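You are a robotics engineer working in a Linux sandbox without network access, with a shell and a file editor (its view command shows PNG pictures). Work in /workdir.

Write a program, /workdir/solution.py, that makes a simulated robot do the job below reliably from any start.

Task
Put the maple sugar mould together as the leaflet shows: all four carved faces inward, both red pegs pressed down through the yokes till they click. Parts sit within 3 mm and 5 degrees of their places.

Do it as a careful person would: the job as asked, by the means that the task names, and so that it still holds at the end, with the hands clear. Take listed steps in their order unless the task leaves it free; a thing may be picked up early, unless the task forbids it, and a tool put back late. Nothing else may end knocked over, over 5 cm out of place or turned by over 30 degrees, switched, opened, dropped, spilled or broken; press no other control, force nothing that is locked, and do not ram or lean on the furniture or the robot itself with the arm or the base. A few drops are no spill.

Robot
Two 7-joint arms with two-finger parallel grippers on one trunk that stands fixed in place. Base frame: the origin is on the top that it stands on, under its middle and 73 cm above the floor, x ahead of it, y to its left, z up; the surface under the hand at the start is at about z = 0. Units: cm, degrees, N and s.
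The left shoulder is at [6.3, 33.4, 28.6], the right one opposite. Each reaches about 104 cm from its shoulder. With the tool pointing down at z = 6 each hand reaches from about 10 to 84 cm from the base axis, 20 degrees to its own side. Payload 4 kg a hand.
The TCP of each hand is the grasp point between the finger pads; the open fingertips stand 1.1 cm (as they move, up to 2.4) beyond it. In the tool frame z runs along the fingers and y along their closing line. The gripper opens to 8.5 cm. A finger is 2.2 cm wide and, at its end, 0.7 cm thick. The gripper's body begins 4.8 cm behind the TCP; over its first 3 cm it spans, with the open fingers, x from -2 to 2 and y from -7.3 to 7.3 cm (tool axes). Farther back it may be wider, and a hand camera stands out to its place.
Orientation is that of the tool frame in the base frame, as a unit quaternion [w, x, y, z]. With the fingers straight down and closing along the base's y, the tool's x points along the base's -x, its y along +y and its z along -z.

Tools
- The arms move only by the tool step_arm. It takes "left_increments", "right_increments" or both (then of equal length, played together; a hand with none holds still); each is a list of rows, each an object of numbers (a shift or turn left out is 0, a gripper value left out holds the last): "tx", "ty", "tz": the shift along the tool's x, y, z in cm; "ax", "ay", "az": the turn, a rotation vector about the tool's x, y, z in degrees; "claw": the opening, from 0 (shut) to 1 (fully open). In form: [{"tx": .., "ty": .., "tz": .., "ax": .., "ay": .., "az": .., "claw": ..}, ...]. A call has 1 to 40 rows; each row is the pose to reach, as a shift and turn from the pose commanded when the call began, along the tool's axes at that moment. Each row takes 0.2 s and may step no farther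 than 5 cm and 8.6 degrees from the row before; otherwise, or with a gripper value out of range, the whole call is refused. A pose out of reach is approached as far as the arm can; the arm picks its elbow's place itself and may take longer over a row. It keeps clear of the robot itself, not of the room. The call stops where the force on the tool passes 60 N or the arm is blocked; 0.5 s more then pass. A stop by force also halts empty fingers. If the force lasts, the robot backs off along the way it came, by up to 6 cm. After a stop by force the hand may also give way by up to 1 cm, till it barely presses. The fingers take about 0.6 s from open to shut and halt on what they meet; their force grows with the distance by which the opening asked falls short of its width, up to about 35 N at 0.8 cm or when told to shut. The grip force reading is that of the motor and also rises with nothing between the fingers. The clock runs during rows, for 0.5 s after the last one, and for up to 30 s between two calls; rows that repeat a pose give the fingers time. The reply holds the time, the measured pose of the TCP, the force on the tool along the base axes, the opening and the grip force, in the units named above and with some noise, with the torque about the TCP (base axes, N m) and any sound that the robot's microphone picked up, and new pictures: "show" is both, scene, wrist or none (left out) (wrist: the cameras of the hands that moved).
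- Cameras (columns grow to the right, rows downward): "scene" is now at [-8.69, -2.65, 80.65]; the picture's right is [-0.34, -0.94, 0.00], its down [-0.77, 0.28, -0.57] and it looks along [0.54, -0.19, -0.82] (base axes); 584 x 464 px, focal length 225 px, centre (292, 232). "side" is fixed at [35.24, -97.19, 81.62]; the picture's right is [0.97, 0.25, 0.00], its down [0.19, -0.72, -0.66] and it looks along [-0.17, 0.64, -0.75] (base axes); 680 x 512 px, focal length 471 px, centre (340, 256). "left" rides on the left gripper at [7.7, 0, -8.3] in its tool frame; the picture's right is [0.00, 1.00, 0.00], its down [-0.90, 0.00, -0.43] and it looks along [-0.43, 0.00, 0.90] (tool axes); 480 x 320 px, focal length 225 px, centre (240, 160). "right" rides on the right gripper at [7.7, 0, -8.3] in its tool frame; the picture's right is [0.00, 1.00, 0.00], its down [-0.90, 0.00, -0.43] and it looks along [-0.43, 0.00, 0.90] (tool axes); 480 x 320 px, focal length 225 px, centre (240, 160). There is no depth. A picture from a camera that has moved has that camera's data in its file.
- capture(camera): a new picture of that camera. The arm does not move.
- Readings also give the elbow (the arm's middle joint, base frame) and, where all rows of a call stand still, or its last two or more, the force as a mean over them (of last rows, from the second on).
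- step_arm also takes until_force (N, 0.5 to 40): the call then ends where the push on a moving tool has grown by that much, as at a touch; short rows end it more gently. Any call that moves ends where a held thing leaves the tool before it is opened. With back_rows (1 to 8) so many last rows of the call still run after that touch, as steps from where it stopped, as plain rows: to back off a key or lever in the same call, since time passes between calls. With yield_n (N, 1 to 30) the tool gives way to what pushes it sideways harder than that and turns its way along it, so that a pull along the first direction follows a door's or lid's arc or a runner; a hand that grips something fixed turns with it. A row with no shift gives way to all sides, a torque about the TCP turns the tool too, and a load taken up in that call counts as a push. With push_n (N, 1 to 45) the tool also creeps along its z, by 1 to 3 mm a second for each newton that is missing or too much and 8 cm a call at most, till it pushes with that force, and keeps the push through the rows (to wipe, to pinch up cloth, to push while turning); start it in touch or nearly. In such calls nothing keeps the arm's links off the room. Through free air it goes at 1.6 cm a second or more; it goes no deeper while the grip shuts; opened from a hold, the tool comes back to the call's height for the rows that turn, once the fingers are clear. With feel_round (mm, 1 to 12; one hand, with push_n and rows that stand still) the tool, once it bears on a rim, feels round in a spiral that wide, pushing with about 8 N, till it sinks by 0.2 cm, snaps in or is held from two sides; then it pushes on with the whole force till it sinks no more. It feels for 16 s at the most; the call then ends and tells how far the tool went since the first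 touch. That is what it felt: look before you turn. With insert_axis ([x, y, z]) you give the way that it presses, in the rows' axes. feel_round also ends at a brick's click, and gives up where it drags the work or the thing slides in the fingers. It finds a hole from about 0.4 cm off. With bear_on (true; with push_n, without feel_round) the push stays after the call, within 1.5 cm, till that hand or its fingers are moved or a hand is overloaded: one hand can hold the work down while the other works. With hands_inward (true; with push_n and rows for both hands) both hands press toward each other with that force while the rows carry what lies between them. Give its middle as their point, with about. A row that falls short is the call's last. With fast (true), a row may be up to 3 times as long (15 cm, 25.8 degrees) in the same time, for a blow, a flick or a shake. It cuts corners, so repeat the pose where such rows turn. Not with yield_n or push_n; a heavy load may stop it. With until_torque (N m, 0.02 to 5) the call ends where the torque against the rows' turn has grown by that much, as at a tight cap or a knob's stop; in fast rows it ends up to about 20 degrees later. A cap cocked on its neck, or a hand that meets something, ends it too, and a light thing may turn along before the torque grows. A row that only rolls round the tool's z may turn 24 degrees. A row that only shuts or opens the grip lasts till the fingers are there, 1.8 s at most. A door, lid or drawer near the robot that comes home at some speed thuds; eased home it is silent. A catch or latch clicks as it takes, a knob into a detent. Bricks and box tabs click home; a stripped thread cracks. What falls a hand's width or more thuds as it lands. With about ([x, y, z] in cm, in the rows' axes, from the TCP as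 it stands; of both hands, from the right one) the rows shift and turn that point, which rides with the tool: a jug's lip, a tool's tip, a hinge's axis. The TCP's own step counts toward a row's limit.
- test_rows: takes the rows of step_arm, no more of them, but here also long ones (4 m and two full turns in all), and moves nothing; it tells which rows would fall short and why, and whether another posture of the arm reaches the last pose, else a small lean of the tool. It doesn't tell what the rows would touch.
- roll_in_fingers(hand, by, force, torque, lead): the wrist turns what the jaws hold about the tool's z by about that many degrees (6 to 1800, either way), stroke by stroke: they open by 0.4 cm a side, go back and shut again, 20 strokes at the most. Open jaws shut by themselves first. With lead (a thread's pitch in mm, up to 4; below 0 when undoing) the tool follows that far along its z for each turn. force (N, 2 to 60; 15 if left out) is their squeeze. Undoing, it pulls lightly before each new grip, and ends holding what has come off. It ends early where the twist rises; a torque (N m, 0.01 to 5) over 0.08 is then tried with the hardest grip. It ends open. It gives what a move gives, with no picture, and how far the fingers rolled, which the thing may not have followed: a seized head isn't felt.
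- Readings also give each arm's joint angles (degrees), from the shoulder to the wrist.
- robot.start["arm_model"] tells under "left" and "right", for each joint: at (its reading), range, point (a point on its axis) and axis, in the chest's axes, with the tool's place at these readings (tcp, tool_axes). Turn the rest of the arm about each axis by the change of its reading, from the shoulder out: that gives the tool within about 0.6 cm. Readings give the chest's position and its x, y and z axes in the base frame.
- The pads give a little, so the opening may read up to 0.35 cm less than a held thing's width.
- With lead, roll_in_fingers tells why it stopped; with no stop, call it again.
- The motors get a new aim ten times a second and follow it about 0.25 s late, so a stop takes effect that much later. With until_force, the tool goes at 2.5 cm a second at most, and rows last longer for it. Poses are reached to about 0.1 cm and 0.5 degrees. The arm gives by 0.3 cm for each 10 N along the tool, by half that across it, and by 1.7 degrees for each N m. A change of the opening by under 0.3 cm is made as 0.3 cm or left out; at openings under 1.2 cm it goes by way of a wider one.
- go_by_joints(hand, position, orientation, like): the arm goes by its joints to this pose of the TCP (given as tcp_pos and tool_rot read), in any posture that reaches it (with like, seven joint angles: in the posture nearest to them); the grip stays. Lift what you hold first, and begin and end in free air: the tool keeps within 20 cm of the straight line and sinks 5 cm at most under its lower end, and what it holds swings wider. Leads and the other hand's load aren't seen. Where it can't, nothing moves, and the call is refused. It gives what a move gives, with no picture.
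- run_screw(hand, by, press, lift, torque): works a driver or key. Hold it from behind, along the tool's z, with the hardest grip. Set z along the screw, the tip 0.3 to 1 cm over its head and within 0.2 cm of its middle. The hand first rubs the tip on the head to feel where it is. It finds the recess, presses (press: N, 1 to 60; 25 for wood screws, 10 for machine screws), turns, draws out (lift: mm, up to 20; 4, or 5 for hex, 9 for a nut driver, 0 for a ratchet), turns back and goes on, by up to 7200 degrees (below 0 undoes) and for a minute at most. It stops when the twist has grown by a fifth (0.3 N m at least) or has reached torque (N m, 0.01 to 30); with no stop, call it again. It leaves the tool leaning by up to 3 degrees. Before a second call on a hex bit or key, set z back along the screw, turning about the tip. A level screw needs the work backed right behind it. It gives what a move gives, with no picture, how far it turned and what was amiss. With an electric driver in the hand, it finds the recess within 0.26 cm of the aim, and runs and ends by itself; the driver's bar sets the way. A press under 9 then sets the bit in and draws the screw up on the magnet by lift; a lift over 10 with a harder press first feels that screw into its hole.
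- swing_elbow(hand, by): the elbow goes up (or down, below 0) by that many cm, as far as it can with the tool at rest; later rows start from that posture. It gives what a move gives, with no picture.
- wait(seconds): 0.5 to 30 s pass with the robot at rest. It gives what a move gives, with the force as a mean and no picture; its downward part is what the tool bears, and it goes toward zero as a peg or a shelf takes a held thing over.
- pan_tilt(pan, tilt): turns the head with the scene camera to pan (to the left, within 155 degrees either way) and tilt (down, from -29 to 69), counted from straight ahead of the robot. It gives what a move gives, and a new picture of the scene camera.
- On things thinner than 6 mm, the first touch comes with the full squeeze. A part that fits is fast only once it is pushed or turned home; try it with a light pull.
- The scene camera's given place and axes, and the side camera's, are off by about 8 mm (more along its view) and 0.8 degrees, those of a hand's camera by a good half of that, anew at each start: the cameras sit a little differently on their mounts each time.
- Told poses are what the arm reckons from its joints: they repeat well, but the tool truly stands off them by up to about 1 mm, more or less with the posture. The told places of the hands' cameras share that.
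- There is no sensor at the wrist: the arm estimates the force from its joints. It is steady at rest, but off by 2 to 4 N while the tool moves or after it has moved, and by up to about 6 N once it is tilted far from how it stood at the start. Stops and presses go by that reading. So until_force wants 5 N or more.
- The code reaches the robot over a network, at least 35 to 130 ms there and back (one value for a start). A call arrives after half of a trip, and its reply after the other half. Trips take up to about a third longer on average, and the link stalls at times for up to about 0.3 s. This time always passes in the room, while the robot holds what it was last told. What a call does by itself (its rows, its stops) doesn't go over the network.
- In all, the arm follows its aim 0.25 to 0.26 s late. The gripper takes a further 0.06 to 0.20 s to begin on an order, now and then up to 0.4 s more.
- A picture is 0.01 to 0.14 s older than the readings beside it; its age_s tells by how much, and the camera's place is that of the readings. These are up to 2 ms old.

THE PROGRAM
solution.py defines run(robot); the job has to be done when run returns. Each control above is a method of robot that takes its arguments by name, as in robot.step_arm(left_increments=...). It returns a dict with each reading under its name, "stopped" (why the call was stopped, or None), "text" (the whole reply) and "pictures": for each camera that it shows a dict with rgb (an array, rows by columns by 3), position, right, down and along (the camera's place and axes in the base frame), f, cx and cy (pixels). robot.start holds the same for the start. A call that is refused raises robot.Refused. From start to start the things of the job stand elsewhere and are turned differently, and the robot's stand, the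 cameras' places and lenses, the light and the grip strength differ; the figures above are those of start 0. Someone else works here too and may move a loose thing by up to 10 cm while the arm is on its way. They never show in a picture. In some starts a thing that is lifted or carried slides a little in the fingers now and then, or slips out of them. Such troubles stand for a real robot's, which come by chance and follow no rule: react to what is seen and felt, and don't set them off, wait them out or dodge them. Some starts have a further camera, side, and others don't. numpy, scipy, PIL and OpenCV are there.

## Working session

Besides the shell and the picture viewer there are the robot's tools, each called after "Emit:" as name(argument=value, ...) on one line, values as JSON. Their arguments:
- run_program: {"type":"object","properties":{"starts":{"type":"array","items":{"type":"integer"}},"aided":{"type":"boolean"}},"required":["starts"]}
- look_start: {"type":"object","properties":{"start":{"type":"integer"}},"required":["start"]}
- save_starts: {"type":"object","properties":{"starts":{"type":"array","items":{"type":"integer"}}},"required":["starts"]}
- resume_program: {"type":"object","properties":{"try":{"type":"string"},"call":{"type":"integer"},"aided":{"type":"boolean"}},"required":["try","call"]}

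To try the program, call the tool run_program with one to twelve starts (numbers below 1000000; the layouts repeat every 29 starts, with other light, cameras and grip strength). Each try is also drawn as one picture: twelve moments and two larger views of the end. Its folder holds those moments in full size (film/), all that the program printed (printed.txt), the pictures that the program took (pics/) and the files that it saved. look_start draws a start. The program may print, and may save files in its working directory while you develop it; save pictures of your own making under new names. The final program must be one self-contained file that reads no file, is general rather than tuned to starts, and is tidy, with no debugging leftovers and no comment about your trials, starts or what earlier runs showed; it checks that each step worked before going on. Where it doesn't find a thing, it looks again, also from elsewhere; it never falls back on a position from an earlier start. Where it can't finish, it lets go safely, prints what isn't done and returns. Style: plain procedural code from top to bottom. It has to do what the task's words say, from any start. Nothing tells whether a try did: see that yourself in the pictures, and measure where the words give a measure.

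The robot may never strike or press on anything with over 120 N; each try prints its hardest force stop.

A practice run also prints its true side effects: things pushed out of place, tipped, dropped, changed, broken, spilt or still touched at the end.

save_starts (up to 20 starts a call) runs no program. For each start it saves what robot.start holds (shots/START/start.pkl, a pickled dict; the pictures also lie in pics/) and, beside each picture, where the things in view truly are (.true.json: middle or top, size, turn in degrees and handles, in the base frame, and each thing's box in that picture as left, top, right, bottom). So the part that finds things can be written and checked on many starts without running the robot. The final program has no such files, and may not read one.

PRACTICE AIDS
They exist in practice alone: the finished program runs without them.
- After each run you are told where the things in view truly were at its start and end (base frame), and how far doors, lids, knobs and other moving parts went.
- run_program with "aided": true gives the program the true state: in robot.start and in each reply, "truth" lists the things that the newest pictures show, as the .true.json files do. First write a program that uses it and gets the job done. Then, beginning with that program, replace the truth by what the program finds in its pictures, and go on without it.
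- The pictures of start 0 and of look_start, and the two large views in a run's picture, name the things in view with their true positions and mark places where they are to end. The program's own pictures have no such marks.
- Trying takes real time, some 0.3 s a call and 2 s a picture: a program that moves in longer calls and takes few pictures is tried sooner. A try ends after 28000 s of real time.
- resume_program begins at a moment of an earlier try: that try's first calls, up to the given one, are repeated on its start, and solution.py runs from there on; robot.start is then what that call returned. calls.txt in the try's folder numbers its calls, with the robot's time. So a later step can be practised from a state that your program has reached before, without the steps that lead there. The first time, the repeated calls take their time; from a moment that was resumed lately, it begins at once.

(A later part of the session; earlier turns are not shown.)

Emit:
run_program(starts=[14,16,17,18,19,20,21,22])

```text
start 14: the program crashed; ended at 304 s after 113 calls; force stops 0; side effects: sugar side is still touched; picture: runs/012_start14/film.png
truly, at the start (base frame, cm): mould base middle [20.8, 4.3, 1.1], turned -170.0 degrees; mould side middle [19.3, 30.2, 3.3], turned -101.0 degrees; mould end middle [30.7, -30.6, 3.9], turned -80.0 degrees; notched yoke middle [22.2, -40.0, 1.5], turned -176.0 degrees; mould side middle [31.1, 23.0, 3.3], turned -59.0 degrees; mould end middle [19.9, -27.3, 3.9], turned -121.0 degrees; notched yoke middle [26.2, -18.2, 1.5], turned 0.0 degrees; locking peg middle [33.2, -43.7, 5.3], turned 117.0 degrees; locking peg middle [35.5, -48.2, 5.3], turned 117.0 degrees; water pitcher middle [51.2, -7.1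, 9.5], turned 120.0 degrees; plastic tumbler middle [51.0, -34.0, 5.3], turned 90.0 degrees; peg block middle [34.4, -46.0, 1.6], turned -63.0 degrees; plastic tumbler middle [54.0, -43.0, 5.3], turned 90.0 degrees; plastic tumbler middle [54.0, -25.0, 5.3], turned 90.0 degrees; leaflet middle [53.8, 29.9, 13.3], turned -100.0 degrees
truly, at the end (base frame, cm): mould base middle [20.8, 4.3, 1.1], turned -171.0 degrees; mould side middle [19.3, 30.2, 14.4], turned -101.0 degrees; mould end middle [30.7, -30.6, 3.9], turned -80.0 degrees; notched yoke middle [22.2, -40.0, 1.5], turned -176.0 degrees; mould side middle [21.3, 0.9, 4.7], turned -171.0 degrees; mould end middle [19.9, -27.3, 3.9], turned -121.0 degrees; notched yoke middle [26.2, -18.2, 1.5], turned 0.0 degrees; locking peg middle [33.2, -43.7, 5.3], turned 117.0 degrees; locking peg middle [35.5, -48.2, 5.3], turned 117.0 degrees; leaflet middle [53.8, 29.9, 13.3], turned -100.0 degrees; cubby 11 door middle [17.9, 87.1, 37.8], turned to 0.0 degrees (shut 0.0, open 95.0); cubby 12 door middle [47.9, 87.1, 37.8], turned to 0.0 degrees (shut 0.0, open 95.0)
truly, parts that move: cubby 12 door turns from 0 (shut) to 95 (open) degrees: 0 at the start, 0 to 0 on the way, 0 at the end; cubby 11 door turns from 0 (shut) to 95 (open) degrees: 0 at the start, 0 to 0 on the way, 0 at the end
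Traceback (most recent call last):
  File "solution.py", line 2035, in run
    _run(robot)
    ~~~~^^^^^^^
  File "solution.py", line 1995, in run
    stage()
    ~~~~~^^
  File "solution.py", line 1967, in work
    elif not next_step():
             ~~~~~~~~~^^
  File "solution.py", line 1933, in next_step
    if not (part["hand"] or pick(part, grip)):
                            ~~~~^^^^^^^^^^^^
  File "solution.py", line 2049, in pick
    return _pick(thing, grip)
  File "solution.py", line 1714, in pick
    move(hand, raised(start, 3), stride=0.6) and move(hand, raised(start, rise), stride=1.5)
                                                 ~~~~^^^^^^^^^^^^^^^^^^^^^^^^^^^^^^^^^^^^^^^
  File "solution.py", line 2059, in move
    _move(hand, raised(targets[-1], FATE["z"] - targets[-1][2, 3]), **k); drop(hand); return False
                                                                          ~~~~^^^^^^
  File "solution.py", line 2052, in drop
    tilt = dict(ax=float(r.normal(0, 3).clip(-4, 4)), ay=float(r.normal(0, 3).clip(-4, 4)))
                         ^^^^^^^^^^^^^^^^^^^
AttributeError: 'float' object has no attribute 'clip'

start 16: the program crashed; ended at 349 s after 114 calls; force stops 0; side effects: sugar side is still touched; picture: runs/012_start16/film.png
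truly, at the start (base frame, cm): mould base middle [20.5, 24.3, 1.1], turned -107.0 degrees; mould side middle [13.4, 49.7, 3.3], turned -61.0 degrees; mould end middle [11.4, 1.8, 3.9], turned -107.0 degrees; notched yoke middle [12.2, -12.7, 1.5], turned 159.0 degrees; mould side middle [27.1, 51.0, 3.3], turned -104.0 degrees; mould end middle [20.0, -13.8, 3.9], turned -104.0 degrees; notched yoke middle [20.5, 6.0, 1.5], turned -118.0 degrees; locking peg middle [27.5, -16.3, 5.3], turned 123.0 degrees; locking peg middle [30.3, -20.4, 5.3], turned 123.0 degrees; leaflet middle [44.6, 47.8, 13.3], turned -90.0 degrees; water pitcher middle [41.2, 12.9, 9.5], turned 120.0 degrees; plastic tumbler middle [44.0, -5.0, 5.3], turned 90.0 degrees; plastic tumbler middle [41.0, -14.0, 5.3], turned 90.0 degrees; peg block middle [28.9, -18.3, 1.6], turned -57.0 degrees; plastic tumbler middle [44.0, -23.0, 5.3], turned 90.0 degrees
truly, at the end (base frame, cm): mould base middle [20.5, 24.3, 1.1], turned -107.0 degrees; mould side middle [23.7, 23.3, 4.7], turned -107.0 degrees; mould end middle [11.4, 1.8, 3.9], turned -107.0 degrees; notched yoke middle [12.2, -12.7, 1.5], turned 159.0 degrees; mould side middle [27.0, 51.0, 9.8], turned -104.0 degrees; mould end middle [20.0, -13.8, 3.9], turned -104.0 degrees; notched yoke middle [20.5, 6.0, 1.5], turned -118.0 degrees; locking peg middle [27.5, -16.3, 5.3], turned 123.0 degrees; locking peg middle [30.3, -20.4, 5.3], turned 123.0 degrees; leaflet middle [44.6, 47.8, 13.3], turned -90.0 degrees; water pitcher middle [41.2, 12.9, 9.5], turned 120.0 degrees; plastic tumbler middle [44.0, -23.0, 5.3], turned 90.0 degrees
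Traceback (most recent call last):
  File "solution.py", line 2035, in run
    _run(robot)
    ~~~~^^^^^^^
  File "solution.py", line 1995, in run
    stage()
    ~~~~~^^
  File "solution.py", line 1967, in work
    elif not next_step():
             ~~~~~~~~~^^
  File "solution.py", line 1933, in next_step
    if not (part["hand"] or pick(part, grip)):
                            ~~~~^^^^^^^^^^^^
  File "solution.py", line 2049, in pick
    return _pick(thing, grip)
  File "solution.py", line 1714, in pick
    move(hand, raised(start, 3), stride=0.6) and move(hand, raised(start, rise), stride=1.5)
                                                 ~~~~^^^^^^^^^^^^^^^^^^^^^^^^^^^^^^^^^^^^^^^
  File "solution.py", line 2059, in move
    _move(hand, raised(targets[-1], FATE["z"] - targets[-1][2, 3]), **k); drop(hand); return False
                                                                          ~~~~^^^^^^
  File "solution.py", line 2052, in drop
    tilt = dict(ax=float(r.normal(0, 3).clip(-4, 4)), ay=float(r.normal(0, 3).clip(-4, 4)))
                         ^^^^^^^^^^^^^^^^^^^
AttributeError: 'float' object has no attribute 'clip'

start 17: the program crashed; ended at 303 s after 98 calls; force stops 0; side effects: sugar side is still touched; picture: runs/012_start17/film.png
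truly, at the start (base frame, cm): mould base middle [30.2, 20.6, 1.1], turned 104.0 degrees; mould side middle [20.5, 44.8, 3.3], turned -61.0 degrees; mould end middle [26.4, -1.1, 3.9], turned -124.0 degrees; notched yoke middle [16.8, 23.2, 1.5], turned 155.0 degrees; mould side middle [38.9, 43.7, 3.3], turned -113.0 degrees; mould end middle [21.0, -21.5, 3.9], turned -122.0 degrees; notched yoke middle [3.9, 12.7, 1.5], turned -88.0 degrees; locking peg middle [32.0, -21.7, 5.3], turned 127.0 degrees; locking peg middle [35.0, -25.7, 5.3], turned 127.0 degrees; leaflet middle [55.6, 48.4, 13.3], turned -91.0 degrees; plastic tumbler middle [54.0, -5.0, 5.3], turned 90.0 degrees; water pitcher middle [51.2, 12.9, 9.5], turned 120.0 degrees; plastic tumbler middle [51.0, -14.0, 5.3], turned 90.0 degrees; peg block middle [33.5, -23.7, 1.6], turned -53.0 degrees; plastic tumbler middle [54.0, -23.0, 5.3], turned 90.0 degrees
truly, at the end (base frame, cm): mould base middle [30.1, 20.5, 1.1], turned 104.0 degrees; mould side middle [20.4, 44.8, 8.4], turned -61.0 degrees; mould end middle [26.4, -1.1, 3.9], turned -124.0 degrees; notched yoke middle [16.8, 23.2, 1.5], turned 155.0 degrees; mould side middle [33.4, 21.4, 4.7], turned -76.0 degrees; mould end middle [21.0, -21.5, 3.9], turned -122.0 degrees; notched yoke middle [3.9, 12.7, 1.5], turned -88.0 degrees; locking peg middle [32.0, -21.7, 5.3], turned 127.0 degrees; locking peg middle [35.0, -25.7, 5.3], turned 127.0 degrees; leaflet middle [55.6, 48.4, 13.3], turned -91.0 degrees; peg block middle [33.5, -23.7, 1.6], turned -53.0 degrees; water pitcher middle [51.2, 12.9, 9.5], turned 120.0 degrees
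Traceback (most recent call last):
  File "solution.py", line 2035, in run
    _run(robot)
    ~~~~^^^^^^^
  File "solution.py", line 1995, in run
    stage()
    ~~~~~^^
  File "solution.py", line 1967, in work
    elif not next_step():
             ~~~~~~~~~^^
  File "solution.py", line 1933, in next_step
    if not (part["hand"] or pick(part, grip)):
                            ~~~~^^^^^^^^^^^^
  File "solution.py", line 2049, in pick
    return _pick(thing, grip)
  File "solution.py", line 1714, in pick
    move(hand, raised(start, 3), stride=0.6) and move(hand, raised(start, rise), stride=1.5)
                                                 ~~~~^^^^^^^^^^^^^^^^^^^^^^^^^^^^^^^^^^^^^^^
  File "solution.py", line 2059, in move
    _move(hand, raised(targets[-1], FATE["z"] - targets[-1][2, 3]), **k); drop(hand); return False
                                                                          ~~~~^^^^^^
  File "solution.py", line 2052, in drop
    tilt = dict(ax=float(r.normal(0, 3).clip(-4, 4)), ay=float(r.normal(0, 3).clip(-4, 4)))
                         ^^^^^^^^^^^^^^^^^^^
AttributeError: 'float' object has no attribute 'clip'

start 18: the program crashed; ended at 237 s after 69 calls; force stops 0; side effects: sugar side is still touched; picture: runs/012_start18/film.png
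truly, at the start (base frame, cm): mould base middle [26.1, 25.0, 1.1], turned 165.0 degrees; mould side middle [24.4, 50.1, 3.3], turned -86.0 degrees; mould end middle [17.4, -2.6, 3.9], turned -104.0 degrees; notched yoke middle [34.1, 10.9, 1.5], turned -102.0 degrees; mould side middle [33.2, 45.3, 3.3], turned -100.0 degrees; mould end middle [30.9, -18.8, 3.9], turned -86.0 degrees; notched yoke middle [22.0, -20.9, 1.5], turned 121.0 degrees; locking peg middle [41.1, -14.9, 5.3], turned 66.0 degrees; locking peg middle [39.0, -19.5, 5.3], turned 66.0 degrees; leaflet middle [50.5, 48.0, 13.3], turned -89.0 degrees; plastic tumbler middle [54.0, -5.0, 5.3], turned 90.0 degrees; plastic tumbler middle [51.0, -14.0, 5.3], turned 90.0 degrees; water pitcher middle [51.2, 12.9, 9.5], turned 120.0 degrees; peg block middle [40.0, -17.2, 1.6], turned -114.0 degrees; plastic tumbler middle [54.0, -23.0, 5.3], turned 90.0 degrees
truly, at the end (base frame, cm): mould base middle [26.1, 25.0, 1.1], turned 165.0 degrees; mould side middle [25.1, 21.8, 15.8], turned 165.0 degrees; mould end middle [17.4, -2.6, 3.9], turned -104.0 degrees; notched yoke middle [34.1, 10.9, 1.5], turned -102.0 degrees; mould side middle [33.2, 45.3, 3.3], turned -100.0 degrees; mould end middle [30.9, -18.8, 3.9], turned -86.0 degrees; notched yoke middle [22.0, -20.9, 1.5], turned 121.0 degrees; locking peg middle [41.1, -14.9, 5.3], turned 66.0 degrees; locking peg middle [39.0, -19.5, 5.3], turned 66.0 degrees; water pitcher middle [51.2, 12.9, 9.5], turned 120.0 degrees; peg block middle [40.0, -17.2, 1.6], turned -114.0 degrees; plastic tumbler middle [54.0, -5.0, 5.3], turned 90.0 degrees; plastic tumbler middle [51.0, -14.0, 5.3], turned 90.0 degrees; leaflet middle [50.5, 48.0,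 13.3], turned -89.0 degrees; plastic tumbler middle [54.0, -23.0, 5.3], turned 90.0 degrees
Traceback (most recent call last):
  File "solution.py", line 2035, in run
    _run(robot)
    ~~~~^^^^^^^
  File "solution.py", line 1995, in run
    stage()
    ~~~~~^^
  File "solution.py", line 1967, in work
    elif not next_step():
             ~~~~~~~~~^^
  File "solution.py", line 1935, in next_step
    return put_down(part, grip) if place is None else put_in(part, grip, place)
                                                      ~~~~~~^^^^^^^^^^^^^^^^^^^
  File "solution.py", line 1842, in put_in
    view = look_at_work(thing)
  File "solution.py", line 2068, in look_at_work
    if FATE["n"] == 0: drop(thing["hand"])
                       ~~~~^^^^^^^^^^^^^^^
  File "solution.py", line 2052, in drop
    tilt = dict(ax=float(r.normal(0, 3).clip(-4, 4)), ay=float(r.normal(0, 3).clip(-4, 4)))
                         ^^^^^^^^^^^^^^^^^^^
AttributeError: 'float' object has no attribute 'clip'

start 19: the program crashed; ended at 243 s after 74 calls; force stops 0; side effects: sugar side is still touched; picture: runs/012_start19/film.png
truly, at the start (base frame, cm): mould base middle [19.0, 11.1, 1.1], turned 73.0 degrees; mould side middle [20.4, 40.7, 3.3], turned -109.0 degrees; mould end middle [12.5, -11.8, 3.9], turned -106.0 degrees; notched yoke middle [20.2, -24.6, 1.5], turned 111.0 degrees; mould side middle [31.7, 31.2, 3.3], turned -97.0 degrees; mould end middle [27.1, -16.0, 3.9], turned -129.0 degrees; notched yoke middle [31.0, -29.3, 1.5], turned 167.0 degrees; locking peg middle [42.5, -21.4, 5.3], turned 91.0 degrees; locking peg middle [42.5, -26.4, 5.3], turned 91.0 degrees; water pitcher middle [51.2, 2.9, 9.5], turned 120.0 degrees; plastic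 tumbler middle [51.0, -24.0, 5.3], turned 90.0 degrees; plastic tumbler middle [54.0, -33.0, 5.3], turned 90.0 degrees; plastic tumbler middle [54.0, -15.0, 5.3], turned 90.0 degrees; peg block middle [42.5, -23.9, 1.6], turned -89.0 degrees; leaflet middle [47.5, 40.5, 13.3], turned -94.0 degrees
truly, at the end (base frame, cm): mould base middle [19.0, 11.1, 1.1], turned 73.0 degrees; mould side middle [20.4, 40.7, 3.3], turned -109.0 degrees; mould end middle [12.5, -11.8, 3.9], turned -106.0 degrees; notched yoke middle [20.2, -24.6, 1.5], turned 111.0 degrees; mould side middle [24.7, 15.9, 16.4], turned -105.0 degrees; mould end middle [27.1, -16.0, 3.9], turned -129.0 degrees; notched yoke middle [31.0, -29.3, 1.5], turned 167.0 degrees; locking peg middle [42.5, -21.4, 5.3], turned 91.0 degrees; locking peg middle [42.5, -26.4, 5.3], turned 91.0 degrees; water pitcher middle [51.2, 2.9, 9.5], turned 120.0 degrees; leaflet middle [47.5, 40.5, 13.3], turned -94.0 degrees
Traceback (most recent call last):
  File "solution.py", line 2035, in run
    _run(robot)
    ~~~~^^^^^^^
  File "solution.py", line 1995, in run
    stage()
    ~~~~~^^
  File "solution.py", line 1967, in work
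    elif not next_step():
             ~~~~~~~~~^^
  File "solution.py", line 1935, in next_step
    return put_down(part, grip) if place is None else put_in(part, grip, place)
                                                      ~~~~~~^^^^^^^^^^^^^^^^^^^
  File "solution.py", line 1839, in put_in
    if not (come_above(hand, posture) and is_held(thing)):
            ~~~~~~~~~~^^^^^^^^^^^^^^^
  File "solution.py", line 1659, in come_above
    arrived = make_room(hand) and travel(hand, posture)
                                  ~~~~~~^^^^^^^^^^^^^^^
  File "solution.py", line 578, in travel
    arrived = go_by_joints(hand, stop)
  File "solution.py", line 2063, in go_by_joints
    _gbj(hand, joints(hand) + FATE["share"] * (posture - joints(hand)), 1); drop(hand); return False
                                                                            ~~~~^^^^^^
  File "solution.py", line 2052, in drop
    tilt = dict(ax=float(r.normal(0, 3).clip(-4, 4)), ay=float(r.normal(0, 3).clip(-4, 4)))
                         ^^^^^^^^^^^^^^^^^^^
AttributeError: 'float' object has no attribute 'clip'

start 20: the program crashed; ended at 238 s after 77 calls; force stops 0; side effects: sugar side is still touched; picture: runs/012_start20/film.png
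truly, at the start (base frame, cm): mould base middle [15.2, -3.5, 1.1], turned 94.0 degrees; mould side middle [20.7, 19.5, 3.3], turned -104.0 degrees; mould end middle [28.2, -35.0, 3.9], turned -115.0 degrees; notched yoke middle [30.7, -57.9, 1.5], turned -49.0 degrees; mould side middle [33.9, 21.0, 3.3], turned -76.0 degrees; mould end middle [13.0, -48.3, 3.9], turned -79.0 degrees; notched yoke middle [25.9, -22.3, 1.5], turned -2.0 degrees; locking peg middle [32.7, -43.5, 5.3], turned 99.0 degrees; locking peg middle [33.4, -48.4, 5.3], turned 99.0 degrees; plastic tumbler middle [54.0, -53.0, 5.3], turned 90.0 degrees; plastic tumbler middle [51.0, -44.0, 5.3], turned 90.0 degrees; water pitcher middle [51.2, -17.1, 9.5], turned 120.0 degrees; plastic tumbler middle [54.0, -35.0, 5.3], turned 90.0 degrees; peg block middle [33.0, -45.9, 1.6], turned -81.0 degrees; leaflet middle [48.7, 19.8, 13.3], turned -90.0 degrees
truly, at the end (base frame, cm): mould base middle [15.2, -3.5, 1.1], turned 94.0 degrees; mould side middle [18.5, -3.3, 6.3], turned -86.0 degrees; mould end middle [28.2, -35.0, 3.9], turned -115.0 degrees; notched yoke middle [30.7, -57.9, 1.5], turned -49.0 degrees; mould side middle [33.9, 21.0, 3.3], turned -76.0 degrees; mould end middle [13.0, -48.3, 3.9], turned -79.0 degrees; notched yoke middle [25.9, -22.3, 1.5], turned -2.0 degrees; locking peg middle [32.7, -43.5, 5.3], turned 99.0 degrees; locking peg middle [33.4, -48.4, 5.3], turned 99.0 degrees; leaflet middle [48.7, 19.8, 13.3], turned -90.0 degrees; water pitcher middle [51.2, -17.1, 9.5], turned 120.0 degrees
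truly, parts that move: cubby 12 door turns from 0 (shut) to 95 (open) degrees: 0 at the start, 0 to 0 on the way, 0 at the end; cubby 11 door turns from 0 (shut) to 95 (open) degrees: 0 at the start, 0 to 0 on the way, 0 at the end
Traceback (most recent call last):
  File "solution.py", line 2035, in run
    _run(robot)
    ~~~~^^^^^^^
  File "solution.py", line 1995, in run
    stage()
    ~~~~~^^
  File "solution.py", line 1967, in work
    elif not next_step():
             ~~~~~~~~~^^
  File "solution.py", line 1935, in next_step
    return put_down(part, grip) if place is None else put_in(part, grip, place)
                                                      ~~~~~~^^^^^^^^^^^^^^^^^^^
  File "solution.py", line 1850, in put_in
    view = step_down_to(hand, target) and (look_at_work(thing) if height > 0.5 else view)
                                           ~~~~~~~~~~~~^^^^^^^
  File "solution.py", line 2068, in look_at_work
    if FATE["n"] == 0: drop(thing["hand"])
                       ~~~~^^^^^^^^^^^^^^^
  File "solution.py", line 2052, in drop
    tilt = dict(ax=float(r.normal(0, 3).clip(-4, 4)), ay=float(r.normal(0, 3).clip(-4, 4)))
                         ^^^^^^^^^^^^^^^^^^^
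AttributeError: 'float' object has no attribute 'clip'

start 21: the program crashed; ended at 332 s after 136 calls; force stops 0; side effects: sugar end is still touched; picture: runs/012_start21/film.png
truly, at the start (base frame, cm): mould base middle [24.4, 21.9, 1.1], turned 174.0 degrees; mould side middle [27.1, 41.1, 3.3], turned -82.0 degrees; mould end middle [27.7, 4.8, 3.9], turned -77.0 degrees; notched yoke middle [17.0, 0.3, 1.5], turned -74.0 degrees; mould side middle [34.8, 43.0, 3.3], turned -102.0 degrees; mould end middle [11.8, -13.6, 3.9], turned -77.0 degrees; notched yoke middle [16.5, -20.3, 1.5], turned -173.0 degrees; locking peg middle [31.9, -24.0, 5.3], turned 81.0 degrees; locking peg middle [31.2, -29.0, 5.3], turned 81.0 degrees; plastic tumbler middle [54.0, -5.0, 5.3], turned 90.0 degrees; plastic tumbler middle [51.0, -14.0, 5.3], turned 90.0 degrees; water pitcher middle [51.2, 12.9, 9.5], turned 120.0 degrees; plastic tumbler middle [54.0, -23.0, 5.3], turned 90.0 degrees; leaflet middle [56.4, 50.0, 13.3], turned -92.0 degrees; peg block middle [31.6, -26.5, 1.6], turned -99.0 degrees
truly, at the end (base frame, cm): mould base middle [24.4, 21.8, 1.1], turned 174.0 degrees; mould side middle [24.7, 25.1, 4.7], turned -6.0 degrees; mould end middle [22.0, 18.9, 16.6], turned 50.0 degrees; notched yoke middle [17.0, 0.3, 1.5], turned -74.0 degrees; mould side middle [24.0, 18.4, 4.7], turned 174.0 degrees; mould end middle [11.8, -13.6, 3.9], turned -77.0 degrees; notched yoke middle [16.5, -20.3, 1.5], turned -173.0 degrees; locking peg middle [31.9, -24.0, 5.3], turned 81.0 degrees; locking peg middle [31.2, -29.0, 5.3], turned 81.0 degrees; water pitcher middle [51.2, 12.9, 9.5], turned 120.0 degrees; leaflet middle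 [56.4, 50.0, 13.3], turned -92.0 degrees; plastic tumbler middle [54.0, -5.0, 5.3], turned 90.0 degrees
Traceback (most recent call last):
  File "solution.py", line 2035, in run
    _run(robot)
    ~~~~^^^^^^^
  File "solution.py", line 1995, in run
    stage()
    ~~~~~^^
  File "solution.py", line 1967, in work
    elif not next_step():
             ~~~~~~~~~^^
  File "solution.py", line 1935, in next_step
    return put_down(part, grip) if place is None else put_in(part, grip, place)
                                                      ~~~~~~^^^^^^^^^^^^^^^^^^^
  File "solution.py", line 1839, in put_in
    if not (come_above(hand, posture) and is_held(thing)):
            ~~~~~~~~~~^^^^^^^^^^^^^^^
  File "solution.py", line 1659, in come_above
    arrived = make_room(hand) and travel(hand, posture)
                                  ~~~~~~^^^^^^^^^^^^^^^
  File "solution.py", line 578, in travel
    arrived = go_by_joints(hand, stop)
  File "solution.py", line 2063, in go_by_joints
    _gbj(hand, joints(hand) + FATE["share"] * (posture - joints(hand)), 1); drop(hand); return False
                                                                            ~~~~^^^^^^
  File "solution.py", line 2052, in drop
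    tilt = dict(ax=float(r.normal(0, 3).clip(-4, 4)), ay=float(r.normal(0, 3).clip(-4, 4)))
                         ^^^^^^^^^^^^^^^^^^^
AttributeError: 'float' object has no attribute 'clip'

start 22: the program crashed; ended at 314 s after 111 calls; force stops 0; side effects: sugar side is still touched; picture: runs/012_start22/film.png
truly, at the start (base frame, cm): mould base middle [27.9, 13.8, 1.1], turned -176.0 degrees; mould side middle [16.7, 36.4, 3.3], turned -113.0 degrees; mould end middle [26.4, -15.6, 3.9], turned -58.0 degrees; notched yoke middle [32.7, -35.0, 1.5], turned -4.0 degrees; mould side middle [36.8, 36.7, 3.3], turned -100.0 degrees; mould end middle [17.5, -26.9, 3.9], turned -79.0 degrees; notched yoke middle [16.0, 1.3, 1.5], turned -96.0 degrees; locking peg middle [37.1, -18.7, 5.3], turned 89.0 degrees; locking peg middle [37.0, -23.7, 5.3], turned 89.0 degrees; plastic tumbler middle [54.0, -15.0, 5.3], turned 90.0 degrees; plastic tumbler middle [51.0, -24.0, 5.3], turned 90.0 degrees; water pitcher middle [51.2, 2.9, 9.5], turned 120.0 degrees; peg block middle [37.1, -21.2, 1.6], turned -91.0 degrees; plastic tumbler middle [54.0, -33.0, 5.3], turned 90.0 degrees; leaflet middle [52.8, 41.2, 13.3], turned -90.0 degrees
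truly, at the end (base frame, cm): mould base middle [27.9, 13.7, 1.1], turned -176.0 degrees; mould side middle [16.7, 36.3, 8.5], turned -114.0 degrees; mould end middle [26.4, -15.6, 3.9], turned -58.0 degrees; notched yoke middle [32.7, -35.0, 1.5], turned -4.0 degrees; mould side middle [27.7, 17.0, 4.7], turned 4.0 degrees; mould end middle [17.5, -26.9, 3.9], turned -79.0 degrees; notched yoke middle [16.0, 1.3, 1.5], turned -96.0 degrees; locking peg middle [37.1, -18.7, 5.3], turned 89.0 degrees; locking peg middle [37.0, -23.7, 5.3], turned 89.0 degrees; leaflet middle [52.8, 41.2, 13.3], turned -90.0 degrees; plastic tumbler middle [54.0, -33.0, 5.3], turned 90.0 degrees; peg block middle [37.1, -21.2, 1.6], turned -91.0 degrees; plastic tumbler middle [51.0, -24.0, 5.3], turned 90.0 degrees
Traceback (most recent call last):
  File "solution.py", line 2035, in run
    _run(robot)
    ~~~~^^^^^^^
  File "solution.py", line 1995, in run
    stage()
    ~~~~~^^
  File "solution.py", line 1967, in work
    elif not next_step():
             ~~~~~~~~~^^
  File "solution.py", line 1933, in next_step
    if not (part["hand"] or pick(part, grip)):
                            ~~~~^^^^^^^^^^^^
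  File "solution.py", line 2049, in pick
    return _pick(thing, grip)
  File "solution.py", line 1714, in pick
    move(hand, raised(start, 3), stride=0.6) and move(hand, raised(start, rise), stride=1.5)
                                                 ~~~~^^^^^^^^^^^^^^^^^^^^^^^^^^^^^^^^^^^^^^^
  File "solution.py", line 2059, in move
    _move(hand, raised(targets[-1], FATE["z"] - targets[-1][2, 3]), **k); drop(hand); return False
                                                                          ~~~~^^^^^^
  File "solution.py", line 2052, in drop
    tilt = dict(ax=float(r.normal(0, 3).clip(-4, 4)), ay=float(r.normal(0, 3).clip(-4, 4)))
                         ^^^^^^^^^^^^^^^^^^^
AttributeError: 'float' object has no attribute 'clip'
```

```bash
cd /workdir && ls && cat dev/build.sh && cat dev/drops.py && cat dev/devtail.py && wc -l src/*.py
```

```text
dev
pics
runs
shots
solution.py
src
start0
#!/bin/bash
cd /workdir; cat src/*.py dev/devtail.py "$@" > solution.py; python3 -c "import solution"


# ---- dev only: lets parts fall on purpose, to practise the recovery
STOP_AFTER = 14
FATE, DROPPED = {}, []
_move, _gbj, _pick, _law = move, go_by_joints, pick, look_at_work
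def pick(thing, grip):
    if "rng" not in FATE: FATE["rng"] = np.random.default_rng(int(abs(STATE["robot"].start["left_tcp_pos"][0]) * 1000) + SALT)
    r = FATE["rng"]; FATE["how"] = None
    if r.random() < CHANCE[thing["kind"]] and DROPPED.count(thing["kind"]) < 1:
        FATE.update(how=r.choice(["lift", "travel", "above"], p=WHERE), z=(thing["pose"] @ grip["tool"])[2, 3] + r.uniform(4, 12), share=r.random(), n=r.integers(1, 4))
    return _pick(thing, grip)
def drop(hand):
    r = FATE["rng"]; part = held_parts()[0]; DROPPED.append(part["kind"]); how = FATE["how"]; FATE["how"] = None
    tilt = dict(ax=float(r.normal(0, 3).clip(-4, 4)), ay=float(r.normal(0, 3).clip(-4, 4)))
    if how == "above": tilt = {k: v * 0.3 for k, v in tilt.items()}
    step(hand, [tilt, {k: 2 * v for k, v in tilt.items()}])
    note("DROP left the tool", how, part["kind"], tool_pose(hand)[:3, 3])
    step(hand, [{"claw": min(1, (width(hand) + 1.5) / 8.5)}] * 5); step(hand, [{"claw": 0}] * 3)
def move(hand, *targets, **k):
    if FATE.get("how") == "lift" and is_holding(hand) and targets[-1][2, 3] > FATE["z"]:
        _move(hand, raised(targets[-1], FATE["z"] - targets[-1][2, 3]), **k); drop(hand); return False
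    return _move(hand, *targets, **k)
def go_by_joints(hand, posture, splits=2):
    if FATE.get("how") == "travel" and is_holding(hand) and splits == 2:
        _gbj(hand, joints(hand) + FATE["share"] * (posture - joints(hand)), 1); drop(hand); return False
    return _gbj(hand, posture, splits)
def look_at_work(thing, *a, **k):
    if FATE.get("how") == "above":
        FATE["n"] -= 1
        if FATE["n"] == 0: drop(thing["hand"])
    return _law(thing, *a, **k)
SALT, CHANCE, WHERE = 0, dict(side=0.5, end=0.5, yoke=0.5, peg=0.7), [0.45, 0.4, 0.15]


# ---- dev only
import pickle, time, copy
np.set_printoptions(precision=3, suppress=True, linewidth=200)
LOG, CALLS = [], [0]
def note(*a):
    LOG.append(f"[{CALLS[0]} {STATE['reading']['time']:.0f}s] " + " ".join(f"{x:.3f}" if isinstance(x, float) else str(x).replace("np.float64", "") for x in a))
    open("log.txt", "a").write(LOG[-1] + "\n")
_call, _look, _run = call, look, run
def snapshot():
    return copy.deepcopy({k: v for k, v in STATE.items() if k not in ("robot", "reading")})
def call(control, **k):
    pickle.dump(snapshot(), STATES); STATES.flush()
    try:
        r = _call(control, **k)
    except STATE["robot"].Refused as e:
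        CALLS[0] += 1; note("REFUSED", control, str(e)[:150], *([joints(k["hand"]), np.array(k["like"])] if "like" in k else [])); raise
    CALLS[0] += 1
    if control == "capture":
        pickle.dump((CALLS[0], k["camera"], r["pictures"][k["camera"]], {a: b for a, b in STATE["reading"].items() if a not in ("pictures", "truth")} | {"truth": r.get("truth")}, snapshot()), PICS); PICS.flush()
    else:
        if r["stopped"]: note("STOP", control, r["stopped"][:120])
        for line in r["text"].split("\n"):
            if "sound" in line or "heard" in line or "out of reach" in line: note("SOUND", line[:160])
    return r
def run(robot):
    global PICS, STATES
    PICS, STATES = open("pics.pkl", "wb"), open("states.pkl", "wb")
    t0 = time.process_time()
    _run(robot)
    note("cpu", time.process_time() - t0)
STOP_AFTER = 7
   67 src/1_head.py
  165 src/2_shapes.py
  363 src/3_arm.py
  514 src/4_vision.py
  341 src/5_look.py
  191 src/6_plan.py
  363 src/7_work.py
 2004 total
```

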